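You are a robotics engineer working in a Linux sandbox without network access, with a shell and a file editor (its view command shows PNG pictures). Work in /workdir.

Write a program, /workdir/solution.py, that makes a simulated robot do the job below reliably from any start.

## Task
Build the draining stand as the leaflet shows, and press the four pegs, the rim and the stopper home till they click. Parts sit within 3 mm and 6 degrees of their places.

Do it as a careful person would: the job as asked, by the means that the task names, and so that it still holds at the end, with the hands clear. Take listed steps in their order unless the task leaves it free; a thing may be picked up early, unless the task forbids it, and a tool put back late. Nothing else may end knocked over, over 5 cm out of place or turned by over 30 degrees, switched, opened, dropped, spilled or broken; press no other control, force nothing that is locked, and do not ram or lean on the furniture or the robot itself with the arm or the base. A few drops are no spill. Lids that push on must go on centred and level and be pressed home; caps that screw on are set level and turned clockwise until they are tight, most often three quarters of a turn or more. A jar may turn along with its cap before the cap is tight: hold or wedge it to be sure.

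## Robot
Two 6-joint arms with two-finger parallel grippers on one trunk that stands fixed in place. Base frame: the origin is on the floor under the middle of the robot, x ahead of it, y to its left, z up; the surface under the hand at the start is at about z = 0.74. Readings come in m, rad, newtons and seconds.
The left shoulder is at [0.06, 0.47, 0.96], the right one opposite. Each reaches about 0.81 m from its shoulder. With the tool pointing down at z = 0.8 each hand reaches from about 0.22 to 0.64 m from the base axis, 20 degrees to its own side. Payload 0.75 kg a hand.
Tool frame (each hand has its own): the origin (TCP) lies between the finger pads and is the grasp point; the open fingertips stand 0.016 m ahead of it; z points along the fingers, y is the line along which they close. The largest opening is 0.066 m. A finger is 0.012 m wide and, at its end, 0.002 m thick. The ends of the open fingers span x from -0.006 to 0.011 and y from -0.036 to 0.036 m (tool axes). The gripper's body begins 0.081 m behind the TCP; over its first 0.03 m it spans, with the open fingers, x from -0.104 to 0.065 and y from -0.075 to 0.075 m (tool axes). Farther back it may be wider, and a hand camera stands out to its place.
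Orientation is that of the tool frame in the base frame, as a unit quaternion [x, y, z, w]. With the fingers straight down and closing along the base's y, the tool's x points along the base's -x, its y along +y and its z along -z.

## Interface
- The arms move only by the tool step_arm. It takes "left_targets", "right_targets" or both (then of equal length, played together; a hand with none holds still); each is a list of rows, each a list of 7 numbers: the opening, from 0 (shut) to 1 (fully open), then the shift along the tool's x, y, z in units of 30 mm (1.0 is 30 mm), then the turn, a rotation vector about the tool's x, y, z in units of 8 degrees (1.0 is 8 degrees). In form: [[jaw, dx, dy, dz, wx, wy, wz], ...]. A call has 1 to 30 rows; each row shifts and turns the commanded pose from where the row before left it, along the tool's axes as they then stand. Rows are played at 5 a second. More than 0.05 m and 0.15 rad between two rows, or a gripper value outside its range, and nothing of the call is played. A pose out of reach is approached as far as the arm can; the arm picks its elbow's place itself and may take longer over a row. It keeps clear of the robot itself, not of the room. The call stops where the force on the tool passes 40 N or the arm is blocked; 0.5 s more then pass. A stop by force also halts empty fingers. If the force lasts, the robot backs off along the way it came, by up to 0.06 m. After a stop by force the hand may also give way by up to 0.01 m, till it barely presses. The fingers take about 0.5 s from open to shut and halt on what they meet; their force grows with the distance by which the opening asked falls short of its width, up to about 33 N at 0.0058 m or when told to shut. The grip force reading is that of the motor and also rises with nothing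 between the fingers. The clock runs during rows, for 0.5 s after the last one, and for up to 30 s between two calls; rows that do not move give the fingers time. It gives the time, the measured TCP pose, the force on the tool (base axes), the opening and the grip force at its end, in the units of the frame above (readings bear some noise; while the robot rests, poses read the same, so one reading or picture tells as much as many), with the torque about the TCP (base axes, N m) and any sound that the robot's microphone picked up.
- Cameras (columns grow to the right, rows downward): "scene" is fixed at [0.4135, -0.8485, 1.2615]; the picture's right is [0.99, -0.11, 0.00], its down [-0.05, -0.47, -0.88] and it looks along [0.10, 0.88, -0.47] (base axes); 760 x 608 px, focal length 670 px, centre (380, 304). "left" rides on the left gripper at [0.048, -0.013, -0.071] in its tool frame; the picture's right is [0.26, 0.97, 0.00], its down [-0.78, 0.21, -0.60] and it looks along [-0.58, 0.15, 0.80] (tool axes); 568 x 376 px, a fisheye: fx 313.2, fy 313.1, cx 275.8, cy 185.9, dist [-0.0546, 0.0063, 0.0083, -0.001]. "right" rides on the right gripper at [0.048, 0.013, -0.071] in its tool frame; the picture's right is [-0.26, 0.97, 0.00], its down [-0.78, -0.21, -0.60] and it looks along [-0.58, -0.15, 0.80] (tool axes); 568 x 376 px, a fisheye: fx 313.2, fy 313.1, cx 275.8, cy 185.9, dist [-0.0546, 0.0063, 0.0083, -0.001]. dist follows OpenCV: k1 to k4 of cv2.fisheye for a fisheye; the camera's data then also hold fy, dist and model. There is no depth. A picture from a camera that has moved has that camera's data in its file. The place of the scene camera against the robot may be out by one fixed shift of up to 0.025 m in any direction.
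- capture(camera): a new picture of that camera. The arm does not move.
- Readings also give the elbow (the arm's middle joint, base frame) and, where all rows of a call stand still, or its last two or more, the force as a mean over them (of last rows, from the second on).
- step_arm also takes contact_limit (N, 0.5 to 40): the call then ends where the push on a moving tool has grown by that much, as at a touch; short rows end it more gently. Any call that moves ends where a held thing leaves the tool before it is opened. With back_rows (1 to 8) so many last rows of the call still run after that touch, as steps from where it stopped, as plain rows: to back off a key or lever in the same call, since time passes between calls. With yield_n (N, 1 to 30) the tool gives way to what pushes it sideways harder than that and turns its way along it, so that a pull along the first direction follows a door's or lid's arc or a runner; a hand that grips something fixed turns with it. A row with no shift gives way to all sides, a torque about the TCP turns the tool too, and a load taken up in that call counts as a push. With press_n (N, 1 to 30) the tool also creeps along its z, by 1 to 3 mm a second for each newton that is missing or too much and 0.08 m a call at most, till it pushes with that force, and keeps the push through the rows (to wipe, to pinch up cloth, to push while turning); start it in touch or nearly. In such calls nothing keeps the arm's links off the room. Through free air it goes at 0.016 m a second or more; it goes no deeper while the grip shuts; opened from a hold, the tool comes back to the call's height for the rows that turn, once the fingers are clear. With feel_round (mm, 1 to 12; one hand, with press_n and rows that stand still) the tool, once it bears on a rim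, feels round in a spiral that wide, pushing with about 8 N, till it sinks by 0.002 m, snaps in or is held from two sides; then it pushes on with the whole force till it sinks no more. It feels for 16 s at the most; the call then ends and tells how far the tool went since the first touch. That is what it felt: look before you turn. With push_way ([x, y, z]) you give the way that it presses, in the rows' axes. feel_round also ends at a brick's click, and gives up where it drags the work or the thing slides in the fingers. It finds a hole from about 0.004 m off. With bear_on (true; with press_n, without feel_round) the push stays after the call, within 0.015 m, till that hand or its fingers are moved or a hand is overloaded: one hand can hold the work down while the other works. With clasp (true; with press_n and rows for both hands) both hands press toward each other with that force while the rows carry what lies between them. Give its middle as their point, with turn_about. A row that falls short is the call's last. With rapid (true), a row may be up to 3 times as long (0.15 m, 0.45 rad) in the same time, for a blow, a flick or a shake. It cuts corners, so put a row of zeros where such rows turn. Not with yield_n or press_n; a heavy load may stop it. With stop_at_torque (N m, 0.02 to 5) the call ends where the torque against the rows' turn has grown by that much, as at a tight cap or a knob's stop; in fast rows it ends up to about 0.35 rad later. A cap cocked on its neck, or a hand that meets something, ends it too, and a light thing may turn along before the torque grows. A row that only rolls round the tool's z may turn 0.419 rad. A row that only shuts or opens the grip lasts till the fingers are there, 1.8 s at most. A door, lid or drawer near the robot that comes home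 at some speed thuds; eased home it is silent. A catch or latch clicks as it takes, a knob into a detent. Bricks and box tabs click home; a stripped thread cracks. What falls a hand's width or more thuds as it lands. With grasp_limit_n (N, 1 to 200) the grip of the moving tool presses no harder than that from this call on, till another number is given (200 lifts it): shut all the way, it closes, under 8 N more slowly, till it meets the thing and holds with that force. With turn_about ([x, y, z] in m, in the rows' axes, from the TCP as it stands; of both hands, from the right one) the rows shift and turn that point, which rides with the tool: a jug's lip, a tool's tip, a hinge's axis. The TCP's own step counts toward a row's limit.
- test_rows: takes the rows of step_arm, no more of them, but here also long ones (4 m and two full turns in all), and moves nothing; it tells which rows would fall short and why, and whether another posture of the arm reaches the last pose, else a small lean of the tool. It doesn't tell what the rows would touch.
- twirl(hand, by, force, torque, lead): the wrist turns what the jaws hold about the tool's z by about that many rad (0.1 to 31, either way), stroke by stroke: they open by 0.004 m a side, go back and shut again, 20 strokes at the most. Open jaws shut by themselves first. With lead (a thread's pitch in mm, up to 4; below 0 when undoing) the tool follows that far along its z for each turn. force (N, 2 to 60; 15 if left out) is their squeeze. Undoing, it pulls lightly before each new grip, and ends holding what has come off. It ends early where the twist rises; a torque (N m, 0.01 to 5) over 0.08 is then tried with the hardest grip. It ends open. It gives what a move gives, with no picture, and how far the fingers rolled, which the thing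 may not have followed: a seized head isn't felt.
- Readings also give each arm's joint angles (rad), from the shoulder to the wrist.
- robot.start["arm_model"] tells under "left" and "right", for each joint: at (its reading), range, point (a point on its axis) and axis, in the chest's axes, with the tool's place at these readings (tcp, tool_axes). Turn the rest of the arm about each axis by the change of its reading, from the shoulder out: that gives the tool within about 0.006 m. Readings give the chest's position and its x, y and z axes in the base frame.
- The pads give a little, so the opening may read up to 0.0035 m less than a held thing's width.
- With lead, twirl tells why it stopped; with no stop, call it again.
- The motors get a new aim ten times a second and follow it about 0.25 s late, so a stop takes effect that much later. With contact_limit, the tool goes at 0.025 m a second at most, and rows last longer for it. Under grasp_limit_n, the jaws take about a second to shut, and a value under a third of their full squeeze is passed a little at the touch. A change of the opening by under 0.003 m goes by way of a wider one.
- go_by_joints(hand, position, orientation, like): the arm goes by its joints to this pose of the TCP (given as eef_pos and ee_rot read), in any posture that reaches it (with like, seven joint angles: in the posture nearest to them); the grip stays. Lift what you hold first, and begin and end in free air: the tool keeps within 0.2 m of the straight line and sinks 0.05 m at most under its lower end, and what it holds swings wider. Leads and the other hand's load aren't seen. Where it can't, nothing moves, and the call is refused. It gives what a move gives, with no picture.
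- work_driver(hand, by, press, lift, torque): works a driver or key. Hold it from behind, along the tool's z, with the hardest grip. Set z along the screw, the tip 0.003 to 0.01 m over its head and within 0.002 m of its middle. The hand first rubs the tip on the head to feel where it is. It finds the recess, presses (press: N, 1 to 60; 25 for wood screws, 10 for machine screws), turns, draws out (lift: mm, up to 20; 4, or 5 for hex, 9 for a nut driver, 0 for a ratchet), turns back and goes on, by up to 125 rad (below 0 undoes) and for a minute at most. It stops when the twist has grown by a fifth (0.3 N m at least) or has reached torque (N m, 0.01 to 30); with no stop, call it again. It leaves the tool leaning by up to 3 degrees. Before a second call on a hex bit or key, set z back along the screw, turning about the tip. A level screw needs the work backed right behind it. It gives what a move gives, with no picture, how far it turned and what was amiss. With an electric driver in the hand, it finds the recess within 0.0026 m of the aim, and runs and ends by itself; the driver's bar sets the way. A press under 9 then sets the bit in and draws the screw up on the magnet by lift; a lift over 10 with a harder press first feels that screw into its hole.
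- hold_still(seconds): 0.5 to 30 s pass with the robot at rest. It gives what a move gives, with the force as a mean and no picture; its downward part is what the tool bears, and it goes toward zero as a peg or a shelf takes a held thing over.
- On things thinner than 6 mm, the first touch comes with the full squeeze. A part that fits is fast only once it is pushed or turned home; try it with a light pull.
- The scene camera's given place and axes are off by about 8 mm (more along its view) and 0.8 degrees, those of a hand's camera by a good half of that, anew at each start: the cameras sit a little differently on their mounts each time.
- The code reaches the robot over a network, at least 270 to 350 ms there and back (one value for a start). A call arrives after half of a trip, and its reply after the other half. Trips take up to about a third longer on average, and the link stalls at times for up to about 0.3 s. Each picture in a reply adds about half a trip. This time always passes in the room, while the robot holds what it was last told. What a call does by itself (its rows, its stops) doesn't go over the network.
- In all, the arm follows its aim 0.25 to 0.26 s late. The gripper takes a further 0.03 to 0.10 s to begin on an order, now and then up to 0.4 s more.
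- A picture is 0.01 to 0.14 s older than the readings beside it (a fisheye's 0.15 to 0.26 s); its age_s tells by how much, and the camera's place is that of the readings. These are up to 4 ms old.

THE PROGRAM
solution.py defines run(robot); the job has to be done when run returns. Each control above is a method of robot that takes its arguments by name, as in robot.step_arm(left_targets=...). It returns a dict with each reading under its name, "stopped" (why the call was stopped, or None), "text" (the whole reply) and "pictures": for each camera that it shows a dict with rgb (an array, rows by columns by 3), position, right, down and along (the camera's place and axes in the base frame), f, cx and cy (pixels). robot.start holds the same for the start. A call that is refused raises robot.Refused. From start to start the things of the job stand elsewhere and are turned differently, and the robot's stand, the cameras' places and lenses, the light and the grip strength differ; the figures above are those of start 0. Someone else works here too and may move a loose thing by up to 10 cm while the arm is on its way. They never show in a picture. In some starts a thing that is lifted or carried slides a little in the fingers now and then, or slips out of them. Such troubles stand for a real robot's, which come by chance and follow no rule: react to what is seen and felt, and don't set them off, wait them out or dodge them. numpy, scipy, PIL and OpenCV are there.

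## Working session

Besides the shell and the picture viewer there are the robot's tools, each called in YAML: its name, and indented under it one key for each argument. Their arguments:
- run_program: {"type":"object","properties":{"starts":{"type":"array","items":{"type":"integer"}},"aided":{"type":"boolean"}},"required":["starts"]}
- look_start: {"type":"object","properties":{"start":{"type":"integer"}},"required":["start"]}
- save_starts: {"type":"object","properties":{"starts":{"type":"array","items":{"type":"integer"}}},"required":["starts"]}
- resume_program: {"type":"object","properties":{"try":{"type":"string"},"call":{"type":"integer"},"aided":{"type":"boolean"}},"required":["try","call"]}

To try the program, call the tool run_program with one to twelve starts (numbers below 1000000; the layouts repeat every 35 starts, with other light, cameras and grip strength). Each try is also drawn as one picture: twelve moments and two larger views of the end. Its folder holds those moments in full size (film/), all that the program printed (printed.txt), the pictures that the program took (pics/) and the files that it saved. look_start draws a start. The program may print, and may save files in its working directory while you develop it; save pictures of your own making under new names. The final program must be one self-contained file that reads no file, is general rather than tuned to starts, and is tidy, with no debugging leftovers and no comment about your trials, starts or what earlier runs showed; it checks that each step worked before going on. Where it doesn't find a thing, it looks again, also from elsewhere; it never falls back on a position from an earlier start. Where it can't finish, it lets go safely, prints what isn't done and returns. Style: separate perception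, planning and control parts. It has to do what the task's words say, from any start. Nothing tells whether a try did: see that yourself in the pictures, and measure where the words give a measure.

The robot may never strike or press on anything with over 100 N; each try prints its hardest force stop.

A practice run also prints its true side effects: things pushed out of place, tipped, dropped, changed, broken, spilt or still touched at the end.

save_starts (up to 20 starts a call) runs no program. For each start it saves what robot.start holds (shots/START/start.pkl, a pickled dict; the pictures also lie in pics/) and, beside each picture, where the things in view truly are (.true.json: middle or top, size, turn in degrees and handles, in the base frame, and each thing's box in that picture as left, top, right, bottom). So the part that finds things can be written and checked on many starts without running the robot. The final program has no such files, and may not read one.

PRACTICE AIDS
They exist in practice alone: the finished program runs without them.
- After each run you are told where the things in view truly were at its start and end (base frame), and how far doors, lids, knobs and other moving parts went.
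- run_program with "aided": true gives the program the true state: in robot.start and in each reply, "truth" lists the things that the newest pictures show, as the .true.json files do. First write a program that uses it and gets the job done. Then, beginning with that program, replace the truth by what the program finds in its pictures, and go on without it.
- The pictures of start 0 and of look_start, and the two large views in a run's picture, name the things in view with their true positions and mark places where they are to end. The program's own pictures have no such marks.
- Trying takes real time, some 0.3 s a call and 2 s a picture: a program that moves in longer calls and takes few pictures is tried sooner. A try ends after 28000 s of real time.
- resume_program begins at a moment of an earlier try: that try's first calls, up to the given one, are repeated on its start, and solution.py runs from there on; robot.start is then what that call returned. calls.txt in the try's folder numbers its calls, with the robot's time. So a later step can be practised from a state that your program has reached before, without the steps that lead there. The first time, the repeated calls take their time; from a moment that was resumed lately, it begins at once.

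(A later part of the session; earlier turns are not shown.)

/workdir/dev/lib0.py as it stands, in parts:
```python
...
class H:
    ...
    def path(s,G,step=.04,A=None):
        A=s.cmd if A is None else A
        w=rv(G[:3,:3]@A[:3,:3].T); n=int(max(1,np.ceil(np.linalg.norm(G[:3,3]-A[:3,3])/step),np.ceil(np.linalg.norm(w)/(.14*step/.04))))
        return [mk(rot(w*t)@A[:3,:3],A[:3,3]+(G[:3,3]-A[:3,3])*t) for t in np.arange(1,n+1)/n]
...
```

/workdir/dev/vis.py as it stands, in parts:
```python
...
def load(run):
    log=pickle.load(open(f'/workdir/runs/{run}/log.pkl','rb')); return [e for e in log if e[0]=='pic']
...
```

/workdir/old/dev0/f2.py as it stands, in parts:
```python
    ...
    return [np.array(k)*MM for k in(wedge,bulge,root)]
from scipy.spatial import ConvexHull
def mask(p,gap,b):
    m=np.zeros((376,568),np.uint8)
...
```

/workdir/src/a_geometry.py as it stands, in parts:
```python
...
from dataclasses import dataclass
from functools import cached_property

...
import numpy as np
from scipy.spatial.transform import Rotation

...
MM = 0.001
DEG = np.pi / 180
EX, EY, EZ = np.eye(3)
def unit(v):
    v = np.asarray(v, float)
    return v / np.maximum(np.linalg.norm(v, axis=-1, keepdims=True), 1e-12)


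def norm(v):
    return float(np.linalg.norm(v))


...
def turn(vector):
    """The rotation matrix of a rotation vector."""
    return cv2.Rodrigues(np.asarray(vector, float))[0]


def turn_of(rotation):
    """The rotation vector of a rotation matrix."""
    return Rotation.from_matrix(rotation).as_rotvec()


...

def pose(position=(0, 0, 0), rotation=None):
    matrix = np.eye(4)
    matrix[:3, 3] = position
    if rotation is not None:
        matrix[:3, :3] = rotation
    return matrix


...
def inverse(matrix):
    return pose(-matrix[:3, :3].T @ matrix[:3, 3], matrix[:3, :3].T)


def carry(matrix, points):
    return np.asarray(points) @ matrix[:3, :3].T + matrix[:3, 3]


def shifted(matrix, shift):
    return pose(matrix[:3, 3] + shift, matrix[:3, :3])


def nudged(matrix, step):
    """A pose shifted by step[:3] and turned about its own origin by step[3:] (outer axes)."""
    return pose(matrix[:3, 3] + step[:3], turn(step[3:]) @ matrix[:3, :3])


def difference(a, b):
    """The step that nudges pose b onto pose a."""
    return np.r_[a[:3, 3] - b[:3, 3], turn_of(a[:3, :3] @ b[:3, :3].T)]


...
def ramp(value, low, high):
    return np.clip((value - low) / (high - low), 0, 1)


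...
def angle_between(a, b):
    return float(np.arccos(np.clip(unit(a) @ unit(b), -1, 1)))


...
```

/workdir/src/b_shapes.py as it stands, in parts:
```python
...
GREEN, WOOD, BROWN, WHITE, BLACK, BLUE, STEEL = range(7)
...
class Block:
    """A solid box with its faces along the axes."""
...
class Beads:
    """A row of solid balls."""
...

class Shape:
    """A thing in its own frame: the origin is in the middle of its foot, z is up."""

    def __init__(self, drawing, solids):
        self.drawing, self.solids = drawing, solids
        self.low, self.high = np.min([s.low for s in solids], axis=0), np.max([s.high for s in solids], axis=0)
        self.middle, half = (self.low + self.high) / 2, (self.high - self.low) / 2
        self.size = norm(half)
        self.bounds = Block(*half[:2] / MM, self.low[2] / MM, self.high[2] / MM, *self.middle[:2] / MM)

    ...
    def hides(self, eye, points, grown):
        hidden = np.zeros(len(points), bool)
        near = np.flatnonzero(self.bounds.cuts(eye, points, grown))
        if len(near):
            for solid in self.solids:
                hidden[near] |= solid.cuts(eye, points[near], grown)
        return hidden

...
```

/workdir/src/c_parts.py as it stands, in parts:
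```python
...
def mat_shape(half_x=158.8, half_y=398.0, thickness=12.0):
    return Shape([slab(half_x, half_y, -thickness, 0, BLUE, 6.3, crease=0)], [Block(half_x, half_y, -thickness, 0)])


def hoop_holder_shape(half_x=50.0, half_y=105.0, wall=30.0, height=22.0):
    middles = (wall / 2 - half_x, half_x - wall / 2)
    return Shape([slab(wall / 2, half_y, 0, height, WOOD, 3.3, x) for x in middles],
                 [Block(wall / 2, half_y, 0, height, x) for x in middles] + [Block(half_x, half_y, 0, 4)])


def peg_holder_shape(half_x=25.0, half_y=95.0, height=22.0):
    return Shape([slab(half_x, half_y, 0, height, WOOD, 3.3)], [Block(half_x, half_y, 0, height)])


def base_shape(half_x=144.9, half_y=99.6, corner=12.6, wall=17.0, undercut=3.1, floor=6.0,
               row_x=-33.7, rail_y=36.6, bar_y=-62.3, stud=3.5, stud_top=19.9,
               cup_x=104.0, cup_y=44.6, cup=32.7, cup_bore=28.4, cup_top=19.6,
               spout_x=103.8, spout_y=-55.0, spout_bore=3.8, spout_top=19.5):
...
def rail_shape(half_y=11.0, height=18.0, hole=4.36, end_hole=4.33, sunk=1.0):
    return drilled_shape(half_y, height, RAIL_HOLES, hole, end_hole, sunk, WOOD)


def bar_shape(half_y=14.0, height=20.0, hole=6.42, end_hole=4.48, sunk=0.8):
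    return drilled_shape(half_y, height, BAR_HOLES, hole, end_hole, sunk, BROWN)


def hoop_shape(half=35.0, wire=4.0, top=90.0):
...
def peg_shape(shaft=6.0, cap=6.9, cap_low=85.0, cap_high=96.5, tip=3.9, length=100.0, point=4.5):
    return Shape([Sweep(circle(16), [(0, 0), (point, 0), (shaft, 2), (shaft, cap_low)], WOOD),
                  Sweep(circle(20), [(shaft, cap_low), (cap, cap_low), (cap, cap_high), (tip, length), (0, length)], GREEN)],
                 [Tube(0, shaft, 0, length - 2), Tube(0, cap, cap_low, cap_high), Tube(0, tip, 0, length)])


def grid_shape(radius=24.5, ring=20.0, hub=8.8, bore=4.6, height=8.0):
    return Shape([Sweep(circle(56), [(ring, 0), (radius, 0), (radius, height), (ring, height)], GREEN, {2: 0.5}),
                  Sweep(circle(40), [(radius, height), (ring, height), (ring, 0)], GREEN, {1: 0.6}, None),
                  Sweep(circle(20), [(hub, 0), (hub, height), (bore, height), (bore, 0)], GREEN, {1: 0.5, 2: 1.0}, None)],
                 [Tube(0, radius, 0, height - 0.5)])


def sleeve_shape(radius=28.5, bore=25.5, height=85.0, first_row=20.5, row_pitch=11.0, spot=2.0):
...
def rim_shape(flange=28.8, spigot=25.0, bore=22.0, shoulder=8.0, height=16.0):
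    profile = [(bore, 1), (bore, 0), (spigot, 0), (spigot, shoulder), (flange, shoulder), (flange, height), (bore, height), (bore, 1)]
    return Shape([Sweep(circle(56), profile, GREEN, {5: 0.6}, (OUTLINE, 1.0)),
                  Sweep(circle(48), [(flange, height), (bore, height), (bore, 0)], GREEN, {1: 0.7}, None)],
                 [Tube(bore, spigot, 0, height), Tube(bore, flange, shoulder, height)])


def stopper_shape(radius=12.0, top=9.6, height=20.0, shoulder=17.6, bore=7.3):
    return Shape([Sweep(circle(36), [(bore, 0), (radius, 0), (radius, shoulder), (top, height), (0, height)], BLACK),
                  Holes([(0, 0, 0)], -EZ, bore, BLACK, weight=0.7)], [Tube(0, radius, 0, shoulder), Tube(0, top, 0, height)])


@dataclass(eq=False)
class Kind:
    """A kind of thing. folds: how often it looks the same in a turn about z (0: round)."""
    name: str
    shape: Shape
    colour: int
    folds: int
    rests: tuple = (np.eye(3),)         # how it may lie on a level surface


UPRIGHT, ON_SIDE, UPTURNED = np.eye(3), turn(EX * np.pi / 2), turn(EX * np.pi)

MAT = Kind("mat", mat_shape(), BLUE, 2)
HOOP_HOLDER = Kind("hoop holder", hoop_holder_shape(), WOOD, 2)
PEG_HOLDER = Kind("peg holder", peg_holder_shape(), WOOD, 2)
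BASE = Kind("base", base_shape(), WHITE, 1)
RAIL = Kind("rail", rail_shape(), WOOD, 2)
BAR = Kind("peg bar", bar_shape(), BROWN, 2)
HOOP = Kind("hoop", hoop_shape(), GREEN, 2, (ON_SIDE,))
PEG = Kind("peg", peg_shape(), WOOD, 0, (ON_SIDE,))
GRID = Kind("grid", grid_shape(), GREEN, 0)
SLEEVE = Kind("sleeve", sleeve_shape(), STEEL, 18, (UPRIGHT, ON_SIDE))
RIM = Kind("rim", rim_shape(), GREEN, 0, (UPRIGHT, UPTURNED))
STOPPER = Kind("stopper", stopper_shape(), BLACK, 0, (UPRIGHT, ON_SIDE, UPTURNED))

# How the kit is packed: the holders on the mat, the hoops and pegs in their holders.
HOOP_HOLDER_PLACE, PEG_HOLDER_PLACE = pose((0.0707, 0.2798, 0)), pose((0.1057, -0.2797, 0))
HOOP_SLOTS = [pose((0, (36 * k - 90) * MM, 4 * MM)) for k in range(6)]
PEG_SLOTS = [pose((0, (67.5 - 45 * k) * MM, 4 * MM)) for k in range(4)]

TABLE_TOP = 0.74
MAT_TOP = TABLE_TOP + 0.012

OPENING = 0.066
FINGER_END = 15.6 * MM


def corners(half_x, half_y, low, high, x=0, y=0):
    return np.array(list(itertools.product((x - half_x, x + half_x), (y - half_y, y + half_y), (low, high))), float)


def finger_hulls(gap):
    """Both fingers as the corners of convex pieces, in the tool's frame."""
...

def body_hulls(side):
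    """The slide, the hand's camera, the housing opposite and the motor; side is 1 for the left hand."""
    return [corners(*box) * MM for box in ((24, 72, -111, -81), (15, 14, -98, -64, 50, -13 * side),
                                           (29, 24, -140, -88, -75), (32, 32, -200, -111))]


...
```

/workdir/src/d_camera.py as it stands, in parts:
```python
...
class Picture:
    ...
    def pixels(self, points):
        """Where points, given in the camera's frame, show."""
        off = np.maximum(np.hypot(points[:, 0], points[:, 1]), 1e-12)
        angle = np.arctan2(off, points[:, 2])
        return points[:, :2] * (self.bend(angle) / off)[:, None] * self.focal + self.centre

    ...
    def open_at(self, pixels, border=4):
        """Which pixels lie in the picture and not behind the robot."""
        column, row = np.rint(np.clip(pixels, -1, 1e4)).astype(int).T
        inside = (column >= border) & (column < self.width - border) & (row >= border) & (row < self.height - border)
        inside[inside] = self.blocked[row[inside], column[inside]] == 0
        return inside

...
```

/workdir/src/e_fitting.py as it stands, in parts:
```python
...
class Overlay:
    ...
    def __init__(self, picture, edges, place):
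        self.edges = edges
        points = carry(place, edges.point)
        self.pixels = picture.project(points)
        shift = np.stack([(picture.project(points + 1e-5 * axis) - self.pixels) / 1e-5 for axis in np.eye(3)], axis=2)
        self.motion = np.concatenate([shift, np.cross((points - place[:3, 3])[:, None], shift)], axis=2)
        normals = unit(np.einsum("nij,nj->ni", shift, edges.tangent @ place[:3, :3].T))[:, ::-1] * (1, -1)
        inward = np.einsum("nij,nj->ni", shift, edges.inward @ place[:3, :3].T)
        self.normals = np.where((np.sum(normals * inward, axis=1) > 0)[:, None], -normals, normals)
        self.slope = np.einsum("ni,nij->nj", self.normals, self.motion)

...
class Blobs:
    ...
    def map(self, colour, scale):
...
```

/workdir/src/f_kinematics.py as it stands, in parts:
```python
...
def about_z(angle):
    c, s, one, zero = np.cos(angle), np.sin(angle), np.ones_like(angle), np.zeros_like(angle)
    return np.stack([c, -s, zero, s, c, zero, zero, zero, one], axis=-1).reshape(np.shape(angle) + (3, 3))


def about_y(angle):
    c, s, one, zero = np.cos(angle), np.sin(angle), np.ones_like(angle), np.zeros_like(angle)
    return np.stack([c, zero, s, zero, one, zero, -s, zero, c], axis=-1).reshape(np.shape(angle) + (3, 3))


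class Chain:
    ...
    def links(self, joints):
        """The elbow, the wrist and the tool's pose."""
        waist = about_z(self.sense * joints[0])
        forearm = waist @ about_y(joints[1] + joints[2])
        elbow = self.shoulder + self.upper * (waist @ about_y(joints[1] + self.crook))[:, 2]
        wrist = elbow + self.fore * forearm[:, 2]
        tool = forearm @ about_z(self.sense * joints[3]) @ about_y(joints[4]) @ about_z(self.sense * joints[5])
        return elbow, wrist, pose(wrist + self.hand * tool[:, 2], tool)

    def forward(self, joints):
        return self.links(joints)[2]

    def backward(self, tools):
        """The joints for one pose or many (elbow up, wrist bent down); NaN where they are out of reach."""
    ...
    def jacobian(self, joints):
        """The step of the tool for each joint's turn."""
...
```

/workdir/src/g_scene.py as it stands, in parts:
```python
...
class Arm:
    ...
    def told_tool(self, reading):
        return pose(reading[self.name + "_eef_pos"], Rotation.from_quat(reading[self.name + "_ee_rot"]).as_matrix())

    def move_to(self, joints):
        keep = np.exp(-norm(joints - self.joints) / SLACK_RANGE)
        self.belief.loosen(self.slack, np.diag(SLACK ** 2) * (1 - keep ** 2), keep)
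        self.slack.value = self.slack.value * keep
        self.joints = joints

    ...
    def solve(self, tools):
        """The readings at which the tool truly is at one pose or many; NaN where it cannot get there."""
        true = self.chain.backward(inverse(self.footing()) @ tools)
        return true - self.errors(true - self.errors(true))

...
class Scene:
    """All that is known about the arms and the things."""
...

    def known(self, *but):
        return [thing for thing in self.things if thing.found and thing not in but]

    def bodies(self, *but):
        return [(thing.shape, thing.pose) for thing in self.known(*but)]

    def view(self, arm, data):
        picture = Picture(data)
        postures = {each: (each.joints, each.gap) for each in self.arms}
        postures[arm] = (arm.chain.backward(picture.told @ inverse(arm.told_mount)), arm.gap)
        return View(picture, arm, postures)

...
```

View /workdir/v/s.png

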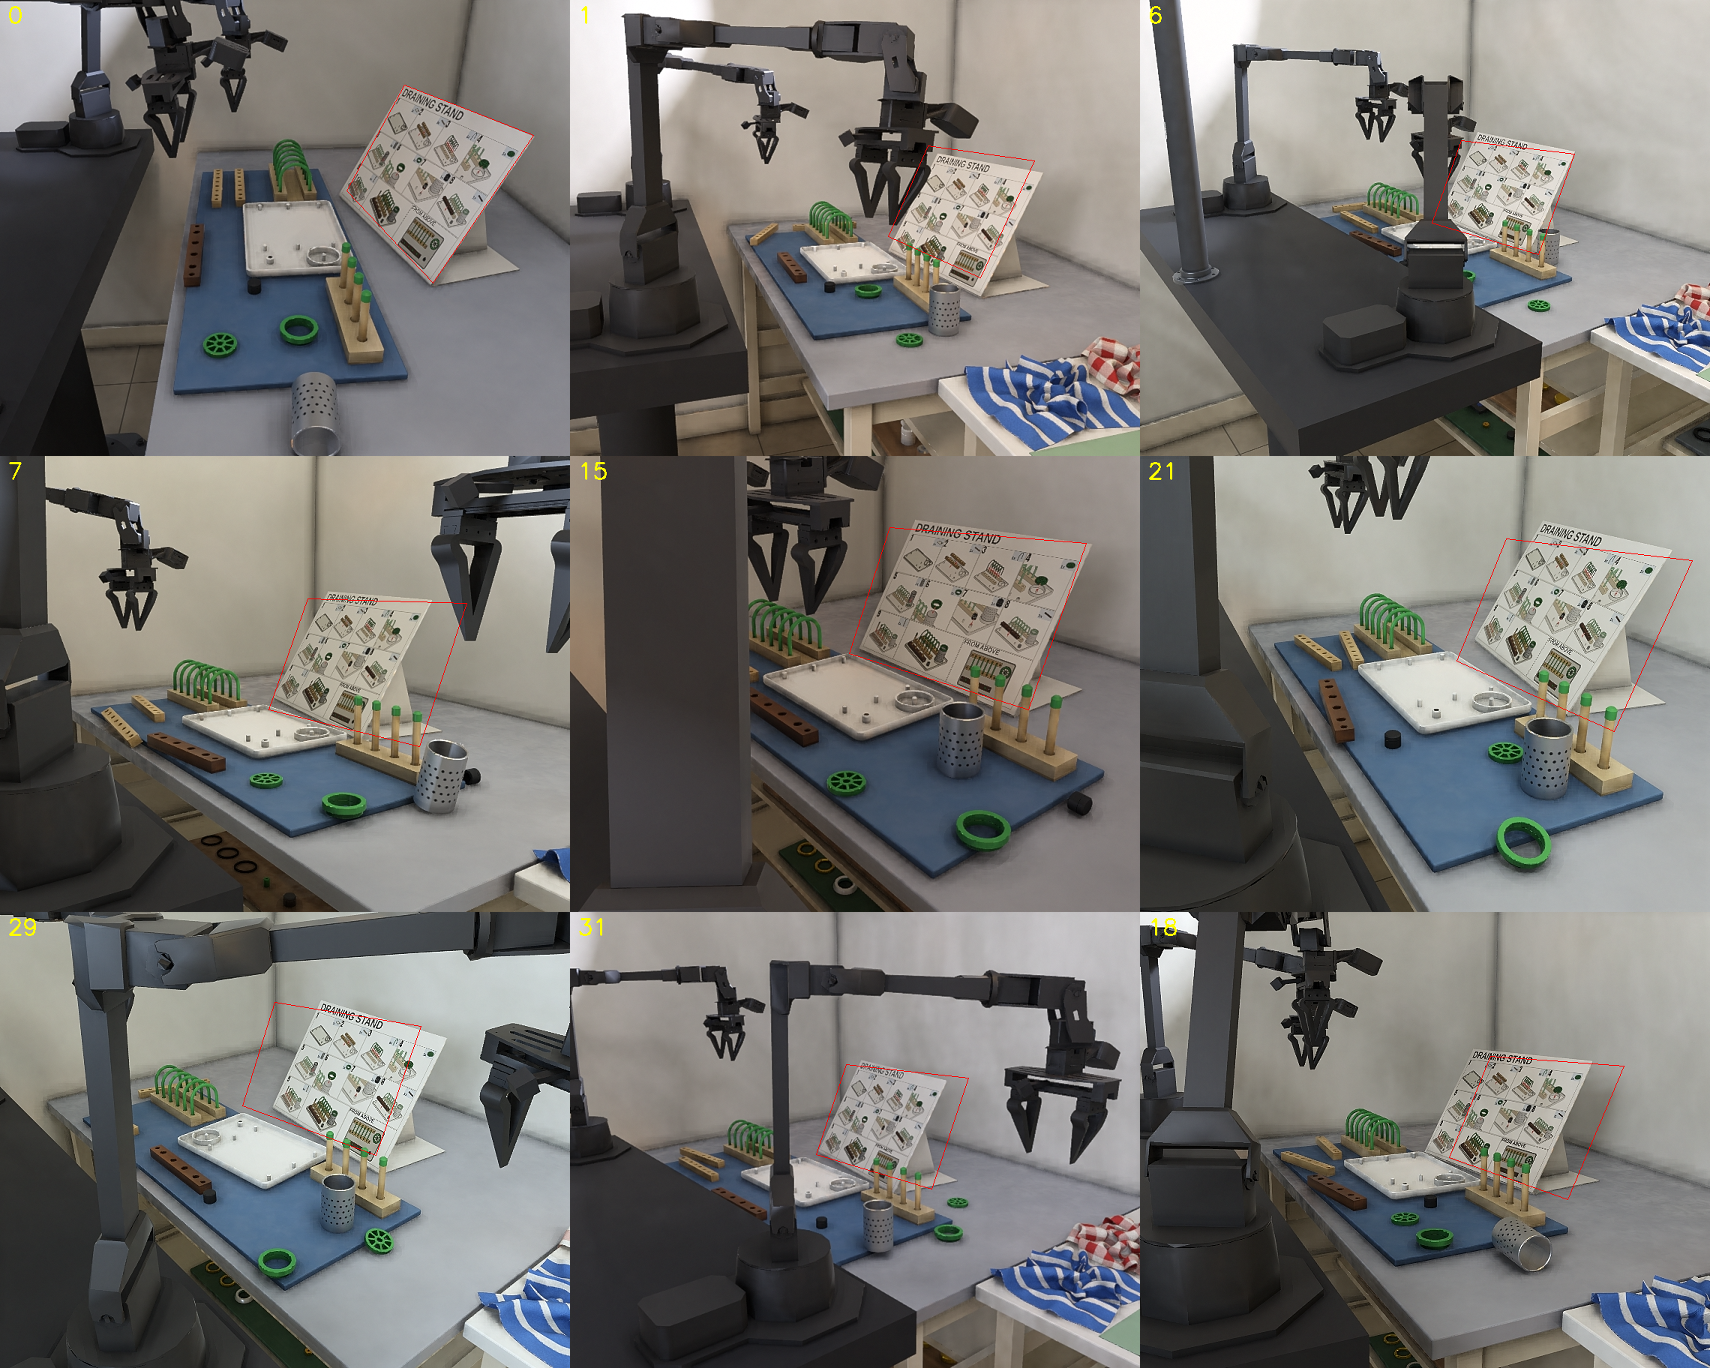

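```bash
cd /workdir/src; python3 - <<'E'
import re
def sub(f,a,b,n=1):
    s=open(f).read(); assert a in s,(f,a); open(f,'w').write(s.replace(a,b,n))
sub('a_geometry.py','''def pose(position=(0, 0, 0), rotation=None):
    matrix = np.eye(4)
    matrix[:3, 3] = position
    if rotation is not None:
        matrix[:3, :3] = rotation
    return matrix
''','''def pose(position=(0, 0, 0), rotation=np.eye(3)):
    """One pose or, from many positions or rotations, many."""
    matrix = np.zeros(np.broadcast_shapes(np.shape(position)[:-1], np.shape(rotation)[:-2]) + (4, 4))
    matrix[..., :3, :3], matrix[..., :3, 3], matrix[..., 3, 3] = rotation, position, 1
    return matrix
''')
sub('a_geometry.py','''    return pose(matrix[:3, 3] + shift, matrix[:3, :3])''','''    return pose(matrix[..., :3, 3] + shift, matrix[..., :3, :3])''')
sub('a_geometry.py','from scipy.spatial.transform','from scipy.spatial import ConvexHull\nfrom scipy.spatial.transform')
sub('f_kinematics.py','''        waist = about_z(self.sense * joints[0])
        forearm = waist @ about_y(joints[1] + joints[2])
        elbow = self.shoulder + self.upper * (waist @ about_y(joints[1] + self.crook))[:, 2]
        wrist = elbow + self.fore * forearm[:, 2]
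        tool = forearm @ about_z(self.sense * joints[3]) @ about_y(joints[4]) @ about_z(self.sense * joints[5])
        return elbow, wrist, pose(wrist + self.hand * tool[:, 2], tool)
''','''        joints = np.moveaxis(joints, -1, 0)
        waist = about_z(self.sense * joints[0])
        forearm = waist @ about_y(joints[1] + joints[2])
        elbow = self.shoulder + self.upper * (waist @ about_y(joints[1] + self.crook))[..., 2]
        wrist = elbow + self.fore * forearm[..., 2]
        tool = forearm @ about_z(self.sense * joints[3]) @ about_y(joints[4]) @ about_z(self.sense * joints[5])
        return elbow, wrist, pose(wrist + self.hand * tool[..., 2], tool)
''')
sub('f_kinematics.py','''"""The elbow, the wrist and the tool's pose."""''','''"""The elbow, the wrist and the tool's pose, for one posture or many."""''')
sub('b_shapes.py','''class Shape:
''','''class Hull:
    """A convex solid, given by its corners in metres."""

    def __init__(self, corners):
        self.corners, self.low, self.high = corners, corners.min(axis=0), corners.max(axis=0)
        hull = ConvexHull(corners)
        self.triangles, self.planes = corners[hull.simplices], np.unique(hull.equations.round(6), axis=0)

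    def cuts(self, eye, points, grown):
        normals = self.planes[:, :3]
        outside, rate = normals @ eye + self.planes[:, 3] - grown, (points - eye) @ normals.T
        t = -outside / np.where(np.abs(rate) < 1e-9, 1e-9, rate)
        return np.where(rate <= -1e-9, t, 0).max(axis=1).clip(0) < np.where(rate > -1e-9, t, 1).min(axis=1).clip(max=1)

    def distance(self, points):
        beyond = np.linalg.norm(np.maximum(np.maximum(self.low - points, points - self.high), 0), axis=-1)
        faces = (points @ self.planes[:, :3].T + self.planes[:, 3]).max(axis=-1)
        return np.where(faces > 0, np.maximum(faces, beyond), faces)

    def surface(self, spacing):
        """The corners, and further points spread over the faces."""
        shares = np.array([(a, b, 24 - a - b) for a in range(25) for b in range(25 - a)]) / 24
        points, chosen = (shares @ self.triangles).reshape(-1, 3), [self.corners[0]]
        points = np.vstack([self.corners, points])
        gaps = np.full(len(points), np.inf)
        while gaps.max() > 0.7 * spacing:
            gaps = np.minimum(gaps, np.linalg.norm(points - chosen[-1], axis=1))
            chosen.append(points[len(chosen) if len(chosen) < len(self.corners) else np.argmax(gaps)])
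        return np.array(chosen)


class Shape:
''')
s=open('c_parts.py').read()
a=s.index('@dataclass(eq=False)\nclass Kind'); b=s.index('# How the kit is packed')
s=s[:a]+'''@dataclass
class Hold:
    """A place to grip a thing: a point on it, the width there along its y, and how far past it the fingertips go."""
    point: tuple
    width: float
    depth: float
    cost: float = 0.0


@dataclass(eq=False)
class Kind:
    """A kind of thing. folds: how often it looks the same in a turn about z (0: round)."""
    name: str
    shape: Shape
    colour: int
    folds: int
    rests: tuple = (np.eye(3),)         # how it may lie on a level surface
    holds: tuple = ()
    entry: float = 0.0                  # mm from where it first meets its seat to where it is home
    clicks: bool = False

    @property
    def round(self):
        return self.folds in (0, 18)


UPRIGHT, ON_SIDE, UPTURNED = np.eye(3), turn(EX * np.pi / 2), turn(EX * np.pi)


def holds_along(width, z):
    return tuple(Hold((x, 0, z), width, 5, abs(x) / 25) for x in (0, -14, 14, -28, 28, -42, 42))


MAT = Kind("mat", mat_shape(), BLUE, 2)
HOOP_HOLDER = Kind("hoop holder", hoop_holder_shape(), WOOD, 2)
PEG_HOLDER = Kind("peg holder", peg_holder_shape(), WOOD, 2)
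BASE = Kind("base", base_shape(), WHITE, 1)
RAIL = Kind("rail", rail_shape(), WOOD, 2, holds=holds_along(22, 10), entry=14)
BAR = Kind("peg bar", bar_shape(), BROWN, 2, holds=holds_along(28, 11), entry=14)
HOOP = Kind("hoop", hoop_shape(), GREEN, 2, (ON_SIDE,), (Hold((0, 0, 86), 8, 7),), 14)
PEG = Kind("peg", peg_shape(), WOOD, 0, (ON_SIDE,), (Hold((0, 0, 91), 13.8, 4), Hold((0, 0, 74), 12, 4, 0.2)), 16, True)
GRID = Kind("grid", grid_shape(), GREEN, 0, holds=(Hold((0, 0, 5), 49, 2.5),), entry=14)
SLEEVE = Kind("sleeve", sleeve_shape(), STEEL, 18, (UPRIGHT, ON_SIDE), (Hold((0, 0, 72), 57, 6), Hold((0, 0, 52), 57, 6, 0.3)), 14)
RIM = Kind("rim", rim_shape(), GREEN, 0, (UPRIGHT, UPTURNED), (Hold((0, 0, 13), 57.6, 3),), 8, True)
STOPPER = Kind("stopper", stopper_shape(), BLACK, 0, (UPRIGHT, ON_SIDE, UPTURNED), (Hold((0, 0, 12), 24, 4),), 12, True)

# The room that the leaflet on its easel may take up, in the mat's frame.
EASEL = Shape([], [Block(150, 215, -12, 70, 365), Block(130, 215, -12, 290, 385)])

'''+s[b:]
s=s.replace('''def body_hulls(side):''','''def body_hulls(side):''').replace("(29, 24, -140, -88, -75)","(29, 24, -140, -83, -75)")
open('c_parts.py','w').write(s)
sub('g_scene.py','''    def known(self, *but):''','''    def other(self, arm):
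        return self.right if arm is self.left else self.left

    def held(self, arm):
        return next((thing for thing in self.things if thing.holder is arm), None)

    def level(self, points):
        """The height of the mat or the table under points."""
        local = np.abs(carry(inverse(self.mat.pose), points))
        on_mat = (local[..., 0] < MAT.shape.high[0]) & (local[..., 1] < MAT.shape.high[1])
        return np.where(on_mat, MAT_TOP, TABLE_TOP)

    def known(self, *but):''')
E
cat > i_planning.py <<'E'
from h_finding import *  # DEV
# ======================================================================================
# Planning, part 1: room to move, and ways through it.
# ======================================================================================

FAR = 40 * MM               # clearances are not told beyond this
TRAVEL_ROOM = 22 * MM       # kept on the way, save near its ends
MAX_SPAN = 0.603            # from the shoulder to the wrist

FINGER_POINTS = np.vstack([Hull(hull).surface(spacing * MM) for hull, spacing in zip(finger_hulls(0)[::2], (7, 13, 14))])
BODY_POINTS = {side: np.vstack([Hull(hull).surface(17 * MM) for hull in body_hulls(side)]) for side in (1, -1)}


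def gripper_points(arm, gap):
    """Points on the gripper in the tool's frame, and the room that each needs: none at the fingertips."""
    finger = FINGER_POINTS + (0, gap / 2, 0)
    points = np.vstack([finger, finger * (1, -1, 1), BODY_POINTS[arm.side]])
    return points, 7 * MM * ramp(-points[:, 2], 0, 80 * MM)


def arm_body(arm):
    """An arm as an obstacle: shapes with their poses."""
    elbow, wrist, tool = arm.links(arm.joints)
    line = np.vstack([np.linspace(wrist, elbow, 10), np.linspace(elbow, arm.chain.shoulder, 10)])
    return [(gripper_shape(arm.side, round(arm.gap, 2)), tool), (Shape([], [Beads(line / MM, 48)]), np.eye(4))]


@lru_cache(maxsize=None)
def gripper_shape(side, gap):
    return Shape([], [Hull(hull) for hull in finger_hulls(gap) + body_hulls(side)])


def within_limits(arm, joints):
    """Which postures lie inside the joints' ranges, with the elbow and the wrist still bent."""
    low, high = arm.chain.limits.T + [[0.04], [-0.04]]
    span = np.linalg.norm(arm.chain.links(np.nan_to_num(joints))[1] - arm.chain.shoulder, axis=-1)
    return np.all((joints > low) & (joints < high), axis=-1) & (joints[..., 4] > 0.2) & (span < MAX_SPAN)


def strain(arm, joints):
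    """How awkward postures are: 0 in the middle of the reach, about 1 at its ends."""
    span = np.linalg.norm(arm.chain.links(joints)[1] - arm.chain.shoulder, axis=-1)
    return ramp(span, 0.55, MAX_SPAN) ** 2 + ramp(-joints[..., 4], -0.6, -0.2) ** 2 \
        + ramp(np.abs(joints[..., 5]), 2.4, 3.0) ** 2 + ramp(np.abs(joints[..., 3]), 1.2, 2.4) ** 2 + ramp(joints[..., 4], 1.9, 2.2)


class Room:
    """How far an arm stays from everything else. With load, what it holds counts as part of it."""

    def __init__(self, scene, arm, gap=None, ignore=(), load=True, alone=False):
        self.arm, held = arm, scene.held(arm)
        self.points, self.radii = gripper_points(arm, arm.gap if gap is None else gap)
        if held and load:
            skin = carry(held.unknown.value, held.shape.skin)
            self.points, self.radii = np.vstack([self.points, skin]), np.r_[self.radii, np.zeros(len(skin))]
        self.obstacles = scene.bodies(held, *ignore) + ([] if alone else arm_body(scene.other(arm)))
        if scene.mat.found:
            self.obstacles.append((EASEL, scene.mat.pose))
        self.floor = TABLE_TOP if scene.surveyed else TABLE_TOP + 0.125

    def clearance(self, joints):
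        """The clearance at each of many postures."""
        elbow, wrist, tools = self.arm.links(joints)
        forearm = wrist[:, None] + np.linspace(0, 1, 8)[:, None] * (elbow - wrist)[:, None]
        points = np.concatenate([self.points @ np.swapaxes(tools[:, :3, :3], 1, 2) + tools[:, None, :3, 3], forearm], axis=1)
        radii = np.broadcast_to(np.r_[self.radii, np.full(8, 45 * MM)], points.shape[:2]).ravel()
        flat = points.reshape(-1, 3)
        gaps = np.minimum(flat[:, 2] - self.floor, np.maximum(flat[:, 0] - 0.2, flat[:, 2] - 0.88)) - radii
        for shape, place in self.obstacles:
            middle, half = carry(place, shape.middle), np.abs(place[:3, :3]) @ (shape.high - shape.middle) + FAR + 10 * MM
            near = np.flatnonzero(np.abs(flat[:, 2] - middle[2]) < half[2])
            near = near[(np.abs(flat[near, 1] - middle[1]) < half[1]) & (np.abs(flat[near, 0] - middle[0]) < half[0])]
            if len(near):
                gaps[near] = np.minimum(gaps[near], shape.distance(carry(inverse(place), flat[near])) - radii[near])
        return np.minimum(gaps.reshape(len(joints), -1).min(axis=1), FAR)


def sweep_length(arm, a, b):
    """About how far the fastest point of the gripper travels between postures."""
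    first, second = arm.chain.forward(a), arm.chain.forward(b)
    twist = np.linalg.norm(first[..., :3, :3] - second[..., :3, :3], axis=(-2, -1)) / np.sqrt(2)
    return np.linalg.norm(first[..., :3, 3] - second[..., :3, 3], axis=-1) + 0.11 * twist


def joint_line(arm, a, b, spacing):
    rough = np.linspace(a, b, 9)
    return np.linspace(a, b, int(sweep_length(arm, rough[:-1], rough[1:]).sum() / spacing) + 2)


def straight_line(arm, start, goal, spacing):
    """The postures along a straight way between two poses of the tool."""
    step = difference(goal, start)
    count = int((norm(step[:3]) + 0.11 * norm(step[3:])) / spacing) + 1
    return arm.solve(np.array([nudged(start, step * t) for t in np.arange(1, count + 1) / count]))


def raised(arm, joints, height):
    """A posture with the tool higher up, drawn toward the shoulder if need be; None if there is none."""
    wrist, tool = arm.links(joints)[1:]
    inward = unit((arm.chain.shoulder - wrist) * (1, 1, 0))
    options = arm.solve(shifted(tool, height * EZ + np.outer(np.arange(0, 0.5, 0.05) * height, inward)))
    fine = within_limits(arm, options) & (np.abs(options - joints).max(axis=1) < 1.2)
    return options[np.argmax(fine)] if fine.any() else None


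def route(room, goal):
    """Legs through free air from the arm's posture to another, each as postures and clearances; None if there is no way."""
    arm, start = room.arm, room.arm.joints
    ends = np.array([start, goal])
    at_ends = np.minimum(room.clearance(ends), TRAVEL_ROOM)
    legs = {}

    def leg(a, b):
        key = (a.tobytes(), b.tobytes())
        if key not in legs:
            line = joint_line(arm, a, b, 14 * MM)
            need = np.min([at_end + 0.25 * np.maximum(sweep_length(arm, line, end) - 20 * MM, 0) for end, at_end in zip(ends, at_ends)], axis=0)
            room_left = room.clearance(line)
            legs[key] = (line, room_left) if np.all(room_left > np.minimum(need, TRAVEL_ROOM) - 2.5 * MM) else None
        return legs[key]

    def through(*postures):
        found = []
        for a, b in zip(postures, postures[1:]):
            if norm(a - b) > 1e-6:
                found.append(leg(a, b))
                if found[-1] is None:
                    return None
        return found

    ups, downs = ([end] + [q for q in (raised(arm, end, h) for h in (0.05, 0.1, 0.16)) if q is not None] for end in ends)
    pairs = sorted(itertools.product(range(len(ups)), range(len(downs))), key=sum)
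    for i, k in pairs:
        found = through(start, ups[i], downs[k], goal)
        if found is not None:
            return found
    random = np.random.default_rng(0)
    for attempt in range(60):
        i, k = random.integers(len(ups)), random.integers(len(downs))
        via = ups[i] + random.uniform(0, 1, 6) * (downs[k] - ups[i]) + random.normal(0, 0.1 + attempt / 150, 6) - (0, 0.35, -0.25, 0, 0, 0)
        found = through(start, ups[i], via, downs[k], goal) if within_limits(arm, via) else None
        if found is not None:
            return found
    return None


# ======================================================================================
# Planning, part 2: where to look from.
# ======================================================================================


def looking(arm, eye, target):
    """The posture that puts the hand's camera at one point with another in the clear upper part of its picture."""
    along = unit(np.subtract(target, eye))
    right = unit(np.cross(along, EZ))
    camera = pose(eye, np.c_[right, np.cross(along, right), along] @ turn(-EX * 8 * DEG))
    return arm.solve(camera @ inverse(arm.mount.value))


def seen_from(scene, arm, joints, points, own=()):
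    """Which of some points the hand's camera would see at a posture; own are the things that they lie on."""
    camera = arm.tool(joints) @ arm.mount.value
    eye = camera[:3, 3]
    shown = arm.lens.open_at(arm.lens.pixels(carry(inverse(camera), points)), 20)
    for shape, place in scene.bodies(scene.mat, *own) + arm_body(scene.other(arm)):
        if shown.any():
            back = inverse(place)
            shown[shown] = ~shape.hides(carry(back, eye), carry(back, points[shown] + 3 * MM * unit(eye - points[shown])), 0)
    return shown


def view_worth(scene, arm, joints, points, own, beside):
    """How much a posture's view tells about some points; best from near by, and across the line of sight from beside."""
    way = points.mean(axis=0) - (arm.tool(joints) @ arm.mount.value)[:3, 3]
    worth = seen_from(scene, arm, joints, points, own).mean() ** 1.5 * min(0.15 / norm(way), 1)
    worth *= 1 - 0.5 * ramp(-unit(way)[2], 0.7, 1.0) - 0.5 * ramp(unit(way)[2], -0.3, -0.1)
    for eye in beside:
        worth *= 0.35 + 0.65 * ramp(angle_between(way, points.mean(axis=0) - eye), 0.1, 0.9)
    return worth


def vantage(scene, arm, points, own=(), beside=(), keep_off=(), seed=0):
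    """A free posture from which the hand's camera sees some points well, with its worth; keep_off are further obstacles."""
    random, count = np.random.default_rng(seed), 4000
    lean = np.c_[random.normal(0, 0.55, (count, 2)), np.zeros(count)]
    axes = Rotation.from_rotvec(lean).as_matrix() @ about_z(random.uniform(-np.pi, np.pi, count)) @ UPTURNED @ arm.mount.value[:3, :3]
    ways = unit(np.c_[random.uniform(-0.35, 0.35, count), random.uniform(-0.4, 0.05, count), np.ones(count)])
    distances = random.uniform(0.13, 0.34, count)
    sights = np.einsum("nij,nj->ni", axes, ways)
    joints = arm.solve(pose(points.mean(axis=0) - distances[:, None] * sights, axes) @ inverse(arm.mount.value))
    fine = within_limits(arm, joints) & (sights[:, 2] < -0.2)
    joints, distances = joints[fine], distances[fine]
    effort = 1 + 0.08 * np.abs(joints - arm.joints).max(axis=1) + 0.1 * strain(arm, joints)
    room = Room(scene, arm)
    room.obstacles += list(keep_off)
    best, order, tried = (None, 0.0, 0.0), np.argsort(distances * effort), 0
    for batch in np.array_split(order, len(order) // 40 + 1):
        if tried > 45 or not len(batch):
            break
        for k in batch[room.clearance(joints[batch]) > 25 * MM]:
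            worth = view_worth(scene, arm, joints[k], points, own, beside)
            tried += 1
            if worth / effort[k] > best[2]:
                best = (joints[k], worth, worth / effort[k])
    return best[:2]
E
cat > j_control.py <<'E'
from i_planning import *  # DEV
# ======================================================================================
# Control: moving a soft arm with friction to where it is truly wanted.
# ======================================================================================

STIFFNESS = np.array([60, 110, 165, 15, 37, 10.0])              # N m per rad
FRICTION = np.array([3.0, 19.0, 9.5, 1.5, 2.5, 1.5]) * 1e-3     # rad by which a moving joint trails its aim
DROOP = np.array([0, -6.0, 0, 0, 0, 0]) * 1e-3                  # rad: the middle of that band, at first
ROW_SHIFT, ROW_TURN = 0.03, 8 * DEG                             # the units of a row
MAX_SHIFT, MAX_TURN = 0.047, 0.14


class Setback(Exception):
    """A step did not go as planned."""


class Hand:
    """Drives one arm. It keeps the aim that the robot holds, and learns by how much each joint trails it."""

    def __init__(self, robot, scene, arm):
        self.robot, self.scene, self.arm = robot, scene, arm
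        self.aim, self.aim_known = arm.told_tool(robot.start), True
        self.jaw, self.droop, self.heading = 1.0, DROOP.copy(), np.zeros(6)
        self.reply, self.clicks = robot.start, 0

    def read(self, reply):
        self.reply = reply
        self.clicks += heard_click(reply)
        for arm in self.scene.arms:
            arm.move_to(arm.chain.backward(arm.told_tool(reply)))
            arm.gap = float(reply[arm.name + "_finger_gap"])

    def rows_to(self, aims, jaws):
        rows, last = [], self.aim
        for aim, jaw in zip(aims, jaws):
            step = difference(aim, last)
            count = int(max(norm(step[:3]) / MAX_SHIFT, norm(step[3:]) / MAX_TURN)) + 1
            for between in [nudged(last, step * k / count) for k in range(1, count + 1)]:
                local = inverse(last) @ between
                rows.append(([float(jaw), *map(float, local[:3, 3] / ROW_SHIFT), *map(float, turn_of(local[:3, :3]) / ROW_TURN)], between))
                last = between
        return rows

    def play(self, aims, jaws=None, **options):
        """Sends aims, as the robot reckons poses, one to a row."""
        rows = self.rows_to(aims, [self.jaw] * len(aims) if jaws is None else jaws)
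        for first in range(0, len(rows), 30):
            chunk = rows[first:first + 30]
            self.read(self.robot.step_arm(**{self.arm.name + "_targets": [row for row, _ in chunk]}, **options))
            self.aim, self.jaw = chunk[-1][1], chunk[-1][0][0]
            if self.reply["stopped"]:
                self.guess_aim()
                raise Setback(f"the {self.arm.name} arm was stopped: {self.reply['stopped']}")

    def guess_aim(self):
        """After a stop the aim is only known from the load on the motors."""
        name, chain, joints = self.arm.name, self.arm.chain, self.arm.joints
        torques = chain.jacobian(joints).T @ np.r_[self.reply[name + "_contact_force"], self.reply[name + "_torque"]]
        self.aim, self.aim_known = chain.forward(joints - np.clip(torques / STIFFNESS, -2 * FRICTION, 2 * FRICTION)), False

    def follow(self, postures, gap=None, rest=2, force=None, learn=True):
        """Goes through postures, leading each joint by its friction; force (base axes) is pushed with at the end."""
        chain, start = self.arm.chain, self.arm.joints
        heading = np.clip(np.diff(np.vstack([start, postures]), axis=0) / 0.6e-3, -1, 1)
        aims = postures + self.droop + FRICTION * heading
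        if force is not None:
            aims[-1] += chain.jacobian(postures[-1])[:3].T @ force / STIFFNESS
        aims = np.vstack([aims] + [aims[-1]] * rest)
        self.play(chain.forward(aims), None if gap is None else [gap / OPENING] * len(aims))
        self.heading = heading[-1]
        if learn and force is None:
            self.learn(aims[-1], self.arm.joints - start)

    def learn(self, aim, travel):
        """A joint that has moved shows an edge of its band; one that has not lies inside it."""
        lead = aim - self.arm.joints - self.droop
        moved = (np.abs(travel) > 1.5e-3) & (np.abs(self.heading) > 0.99)
        self.droop += 0.5 * np.where(moved, lead - FRICTION * self.heading, lead - np.clip(lead, -FRICTION, FRICTION))

    def travel(self, goal, gap=None, ignore=()):
        """Goes through free air to a posture, slowly where there is little room."""
        legs = route(Room(self.scene, self.arm, max(self.arm.gap, gap or 0), ignore), goal)
        if legs is None:
            raise Setback(f"the {self.arm.name} arm has no free way")
        postures = []
        for line, clearance in legs:
            pace = np.clip(1.3 * np.minimum(clearance[:-1], clearance[1:]), 12 * MM, 45 * MM)
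            steps = np.maximum(sweep_length(self.arm, line[:-1], line[1:]) / pace, np.abs(np.diff(line, axis=0)).max(axis=1) / 0.13)
            clock = np.r_[0, np.cumsum(steps)]
            ticks = np.linspace(0, clock[-1], int(clock[-1]) + 2)[1:]
            ticks = np.r_[ticks[:-1], clock[-1] - 0.2 * ticks[0], clock[-1]]
            postures.append(np.array([np.interp(ticks, clock, column) for column in line.T]).T)
        if postures:
            self.follow(np.vstack(postures), gap)
        if not self.aim_known and Room(self.scene, self.arm).clearance(goal[None])[0] > 20 * MM:
            self.renew_aim()

    def renew_aim(self):
        aim = self.arm.chain.forward(self.arm.joints)
        quaternion = Rotation.from_matrix(aim[:3, :3]).as_quat()
        try:
            self.read(self.robot.go_by_joints(hand=self.arm.name, position=aim[:3, 3].tolist(), orientation=quaternion.tolist(),
                                              like=list(map(float, self.reply[self.arm.name + "_joint angles"]))))
            self.aim, self.aim_known, self.droop = aim, True, DROOP.copy()
        except self.robot.Refused:
            pass

    def glide(self, goal, spacing=12 * MM, **options):
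        """Takes the tool straight to a true pose."""
        postures = straight_line(self.arm, self.arm.tool(), goal, spacing)
        if np.isnan(postures).any() or np.abs(np.diff(np.vstack([self.arm.joints, postures]), axis=0)).max() > 0.5:
            raise Setback(f"the {self.arm.name} arm cannot reach along a straight way")
        self.follow(postures, **options)

    def grip(self, gap):
        """Opens or shuts the fingers."""
        self.play([self.aim] * 2, [gap / OPENING] * 2)

    def snap(self):
        """A view from where the hand is."""
        return self.scene.view(self.arm, self.robot.capture(camera=self.arm.name)["pictures"][self.arm.name])


def heard_click(reply):
    return "click" in reply["text"].lower()
E
sed -i 's/from functools import cached_property/from functools import cached_property, lru_cache/' a_geometry.py
python3 - <<'E'
import pickle
d=pickle.load(open('/workdir/shots/0/start.pkl','rb')); print(d.keys())
import sys; sys.path.insert(0,'/workdir/src')
from g_scene import *
S=Scene(d); c=S.left.chain; print(c.upper,c.fore,c.hand,c.shoulder,c.crook)
E
```

```text
dict_keys(['stopped', 'text', 'time_s', 'left_eef_pos', 'left_ee_rot', 'left_contact_force', 'left_torque', 'left_finger_gap', 'left_grasp_force', 'left_joint angles', 'left_elbow', 'right_eef_pos', 'right_ee_rot', 'right_contact_force', 'right_torque', 'right_finger_gap', 'right_grasp_force', 'right_joint angles', 'right_elbow', 'chest position', 'chest axes', 'pictures', 'arm_model'])
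0.3058799764613565 0.3000194827007073 0.19971492182608688 [0.0599 0.47   0.96  ] 0.19599105362839747
```

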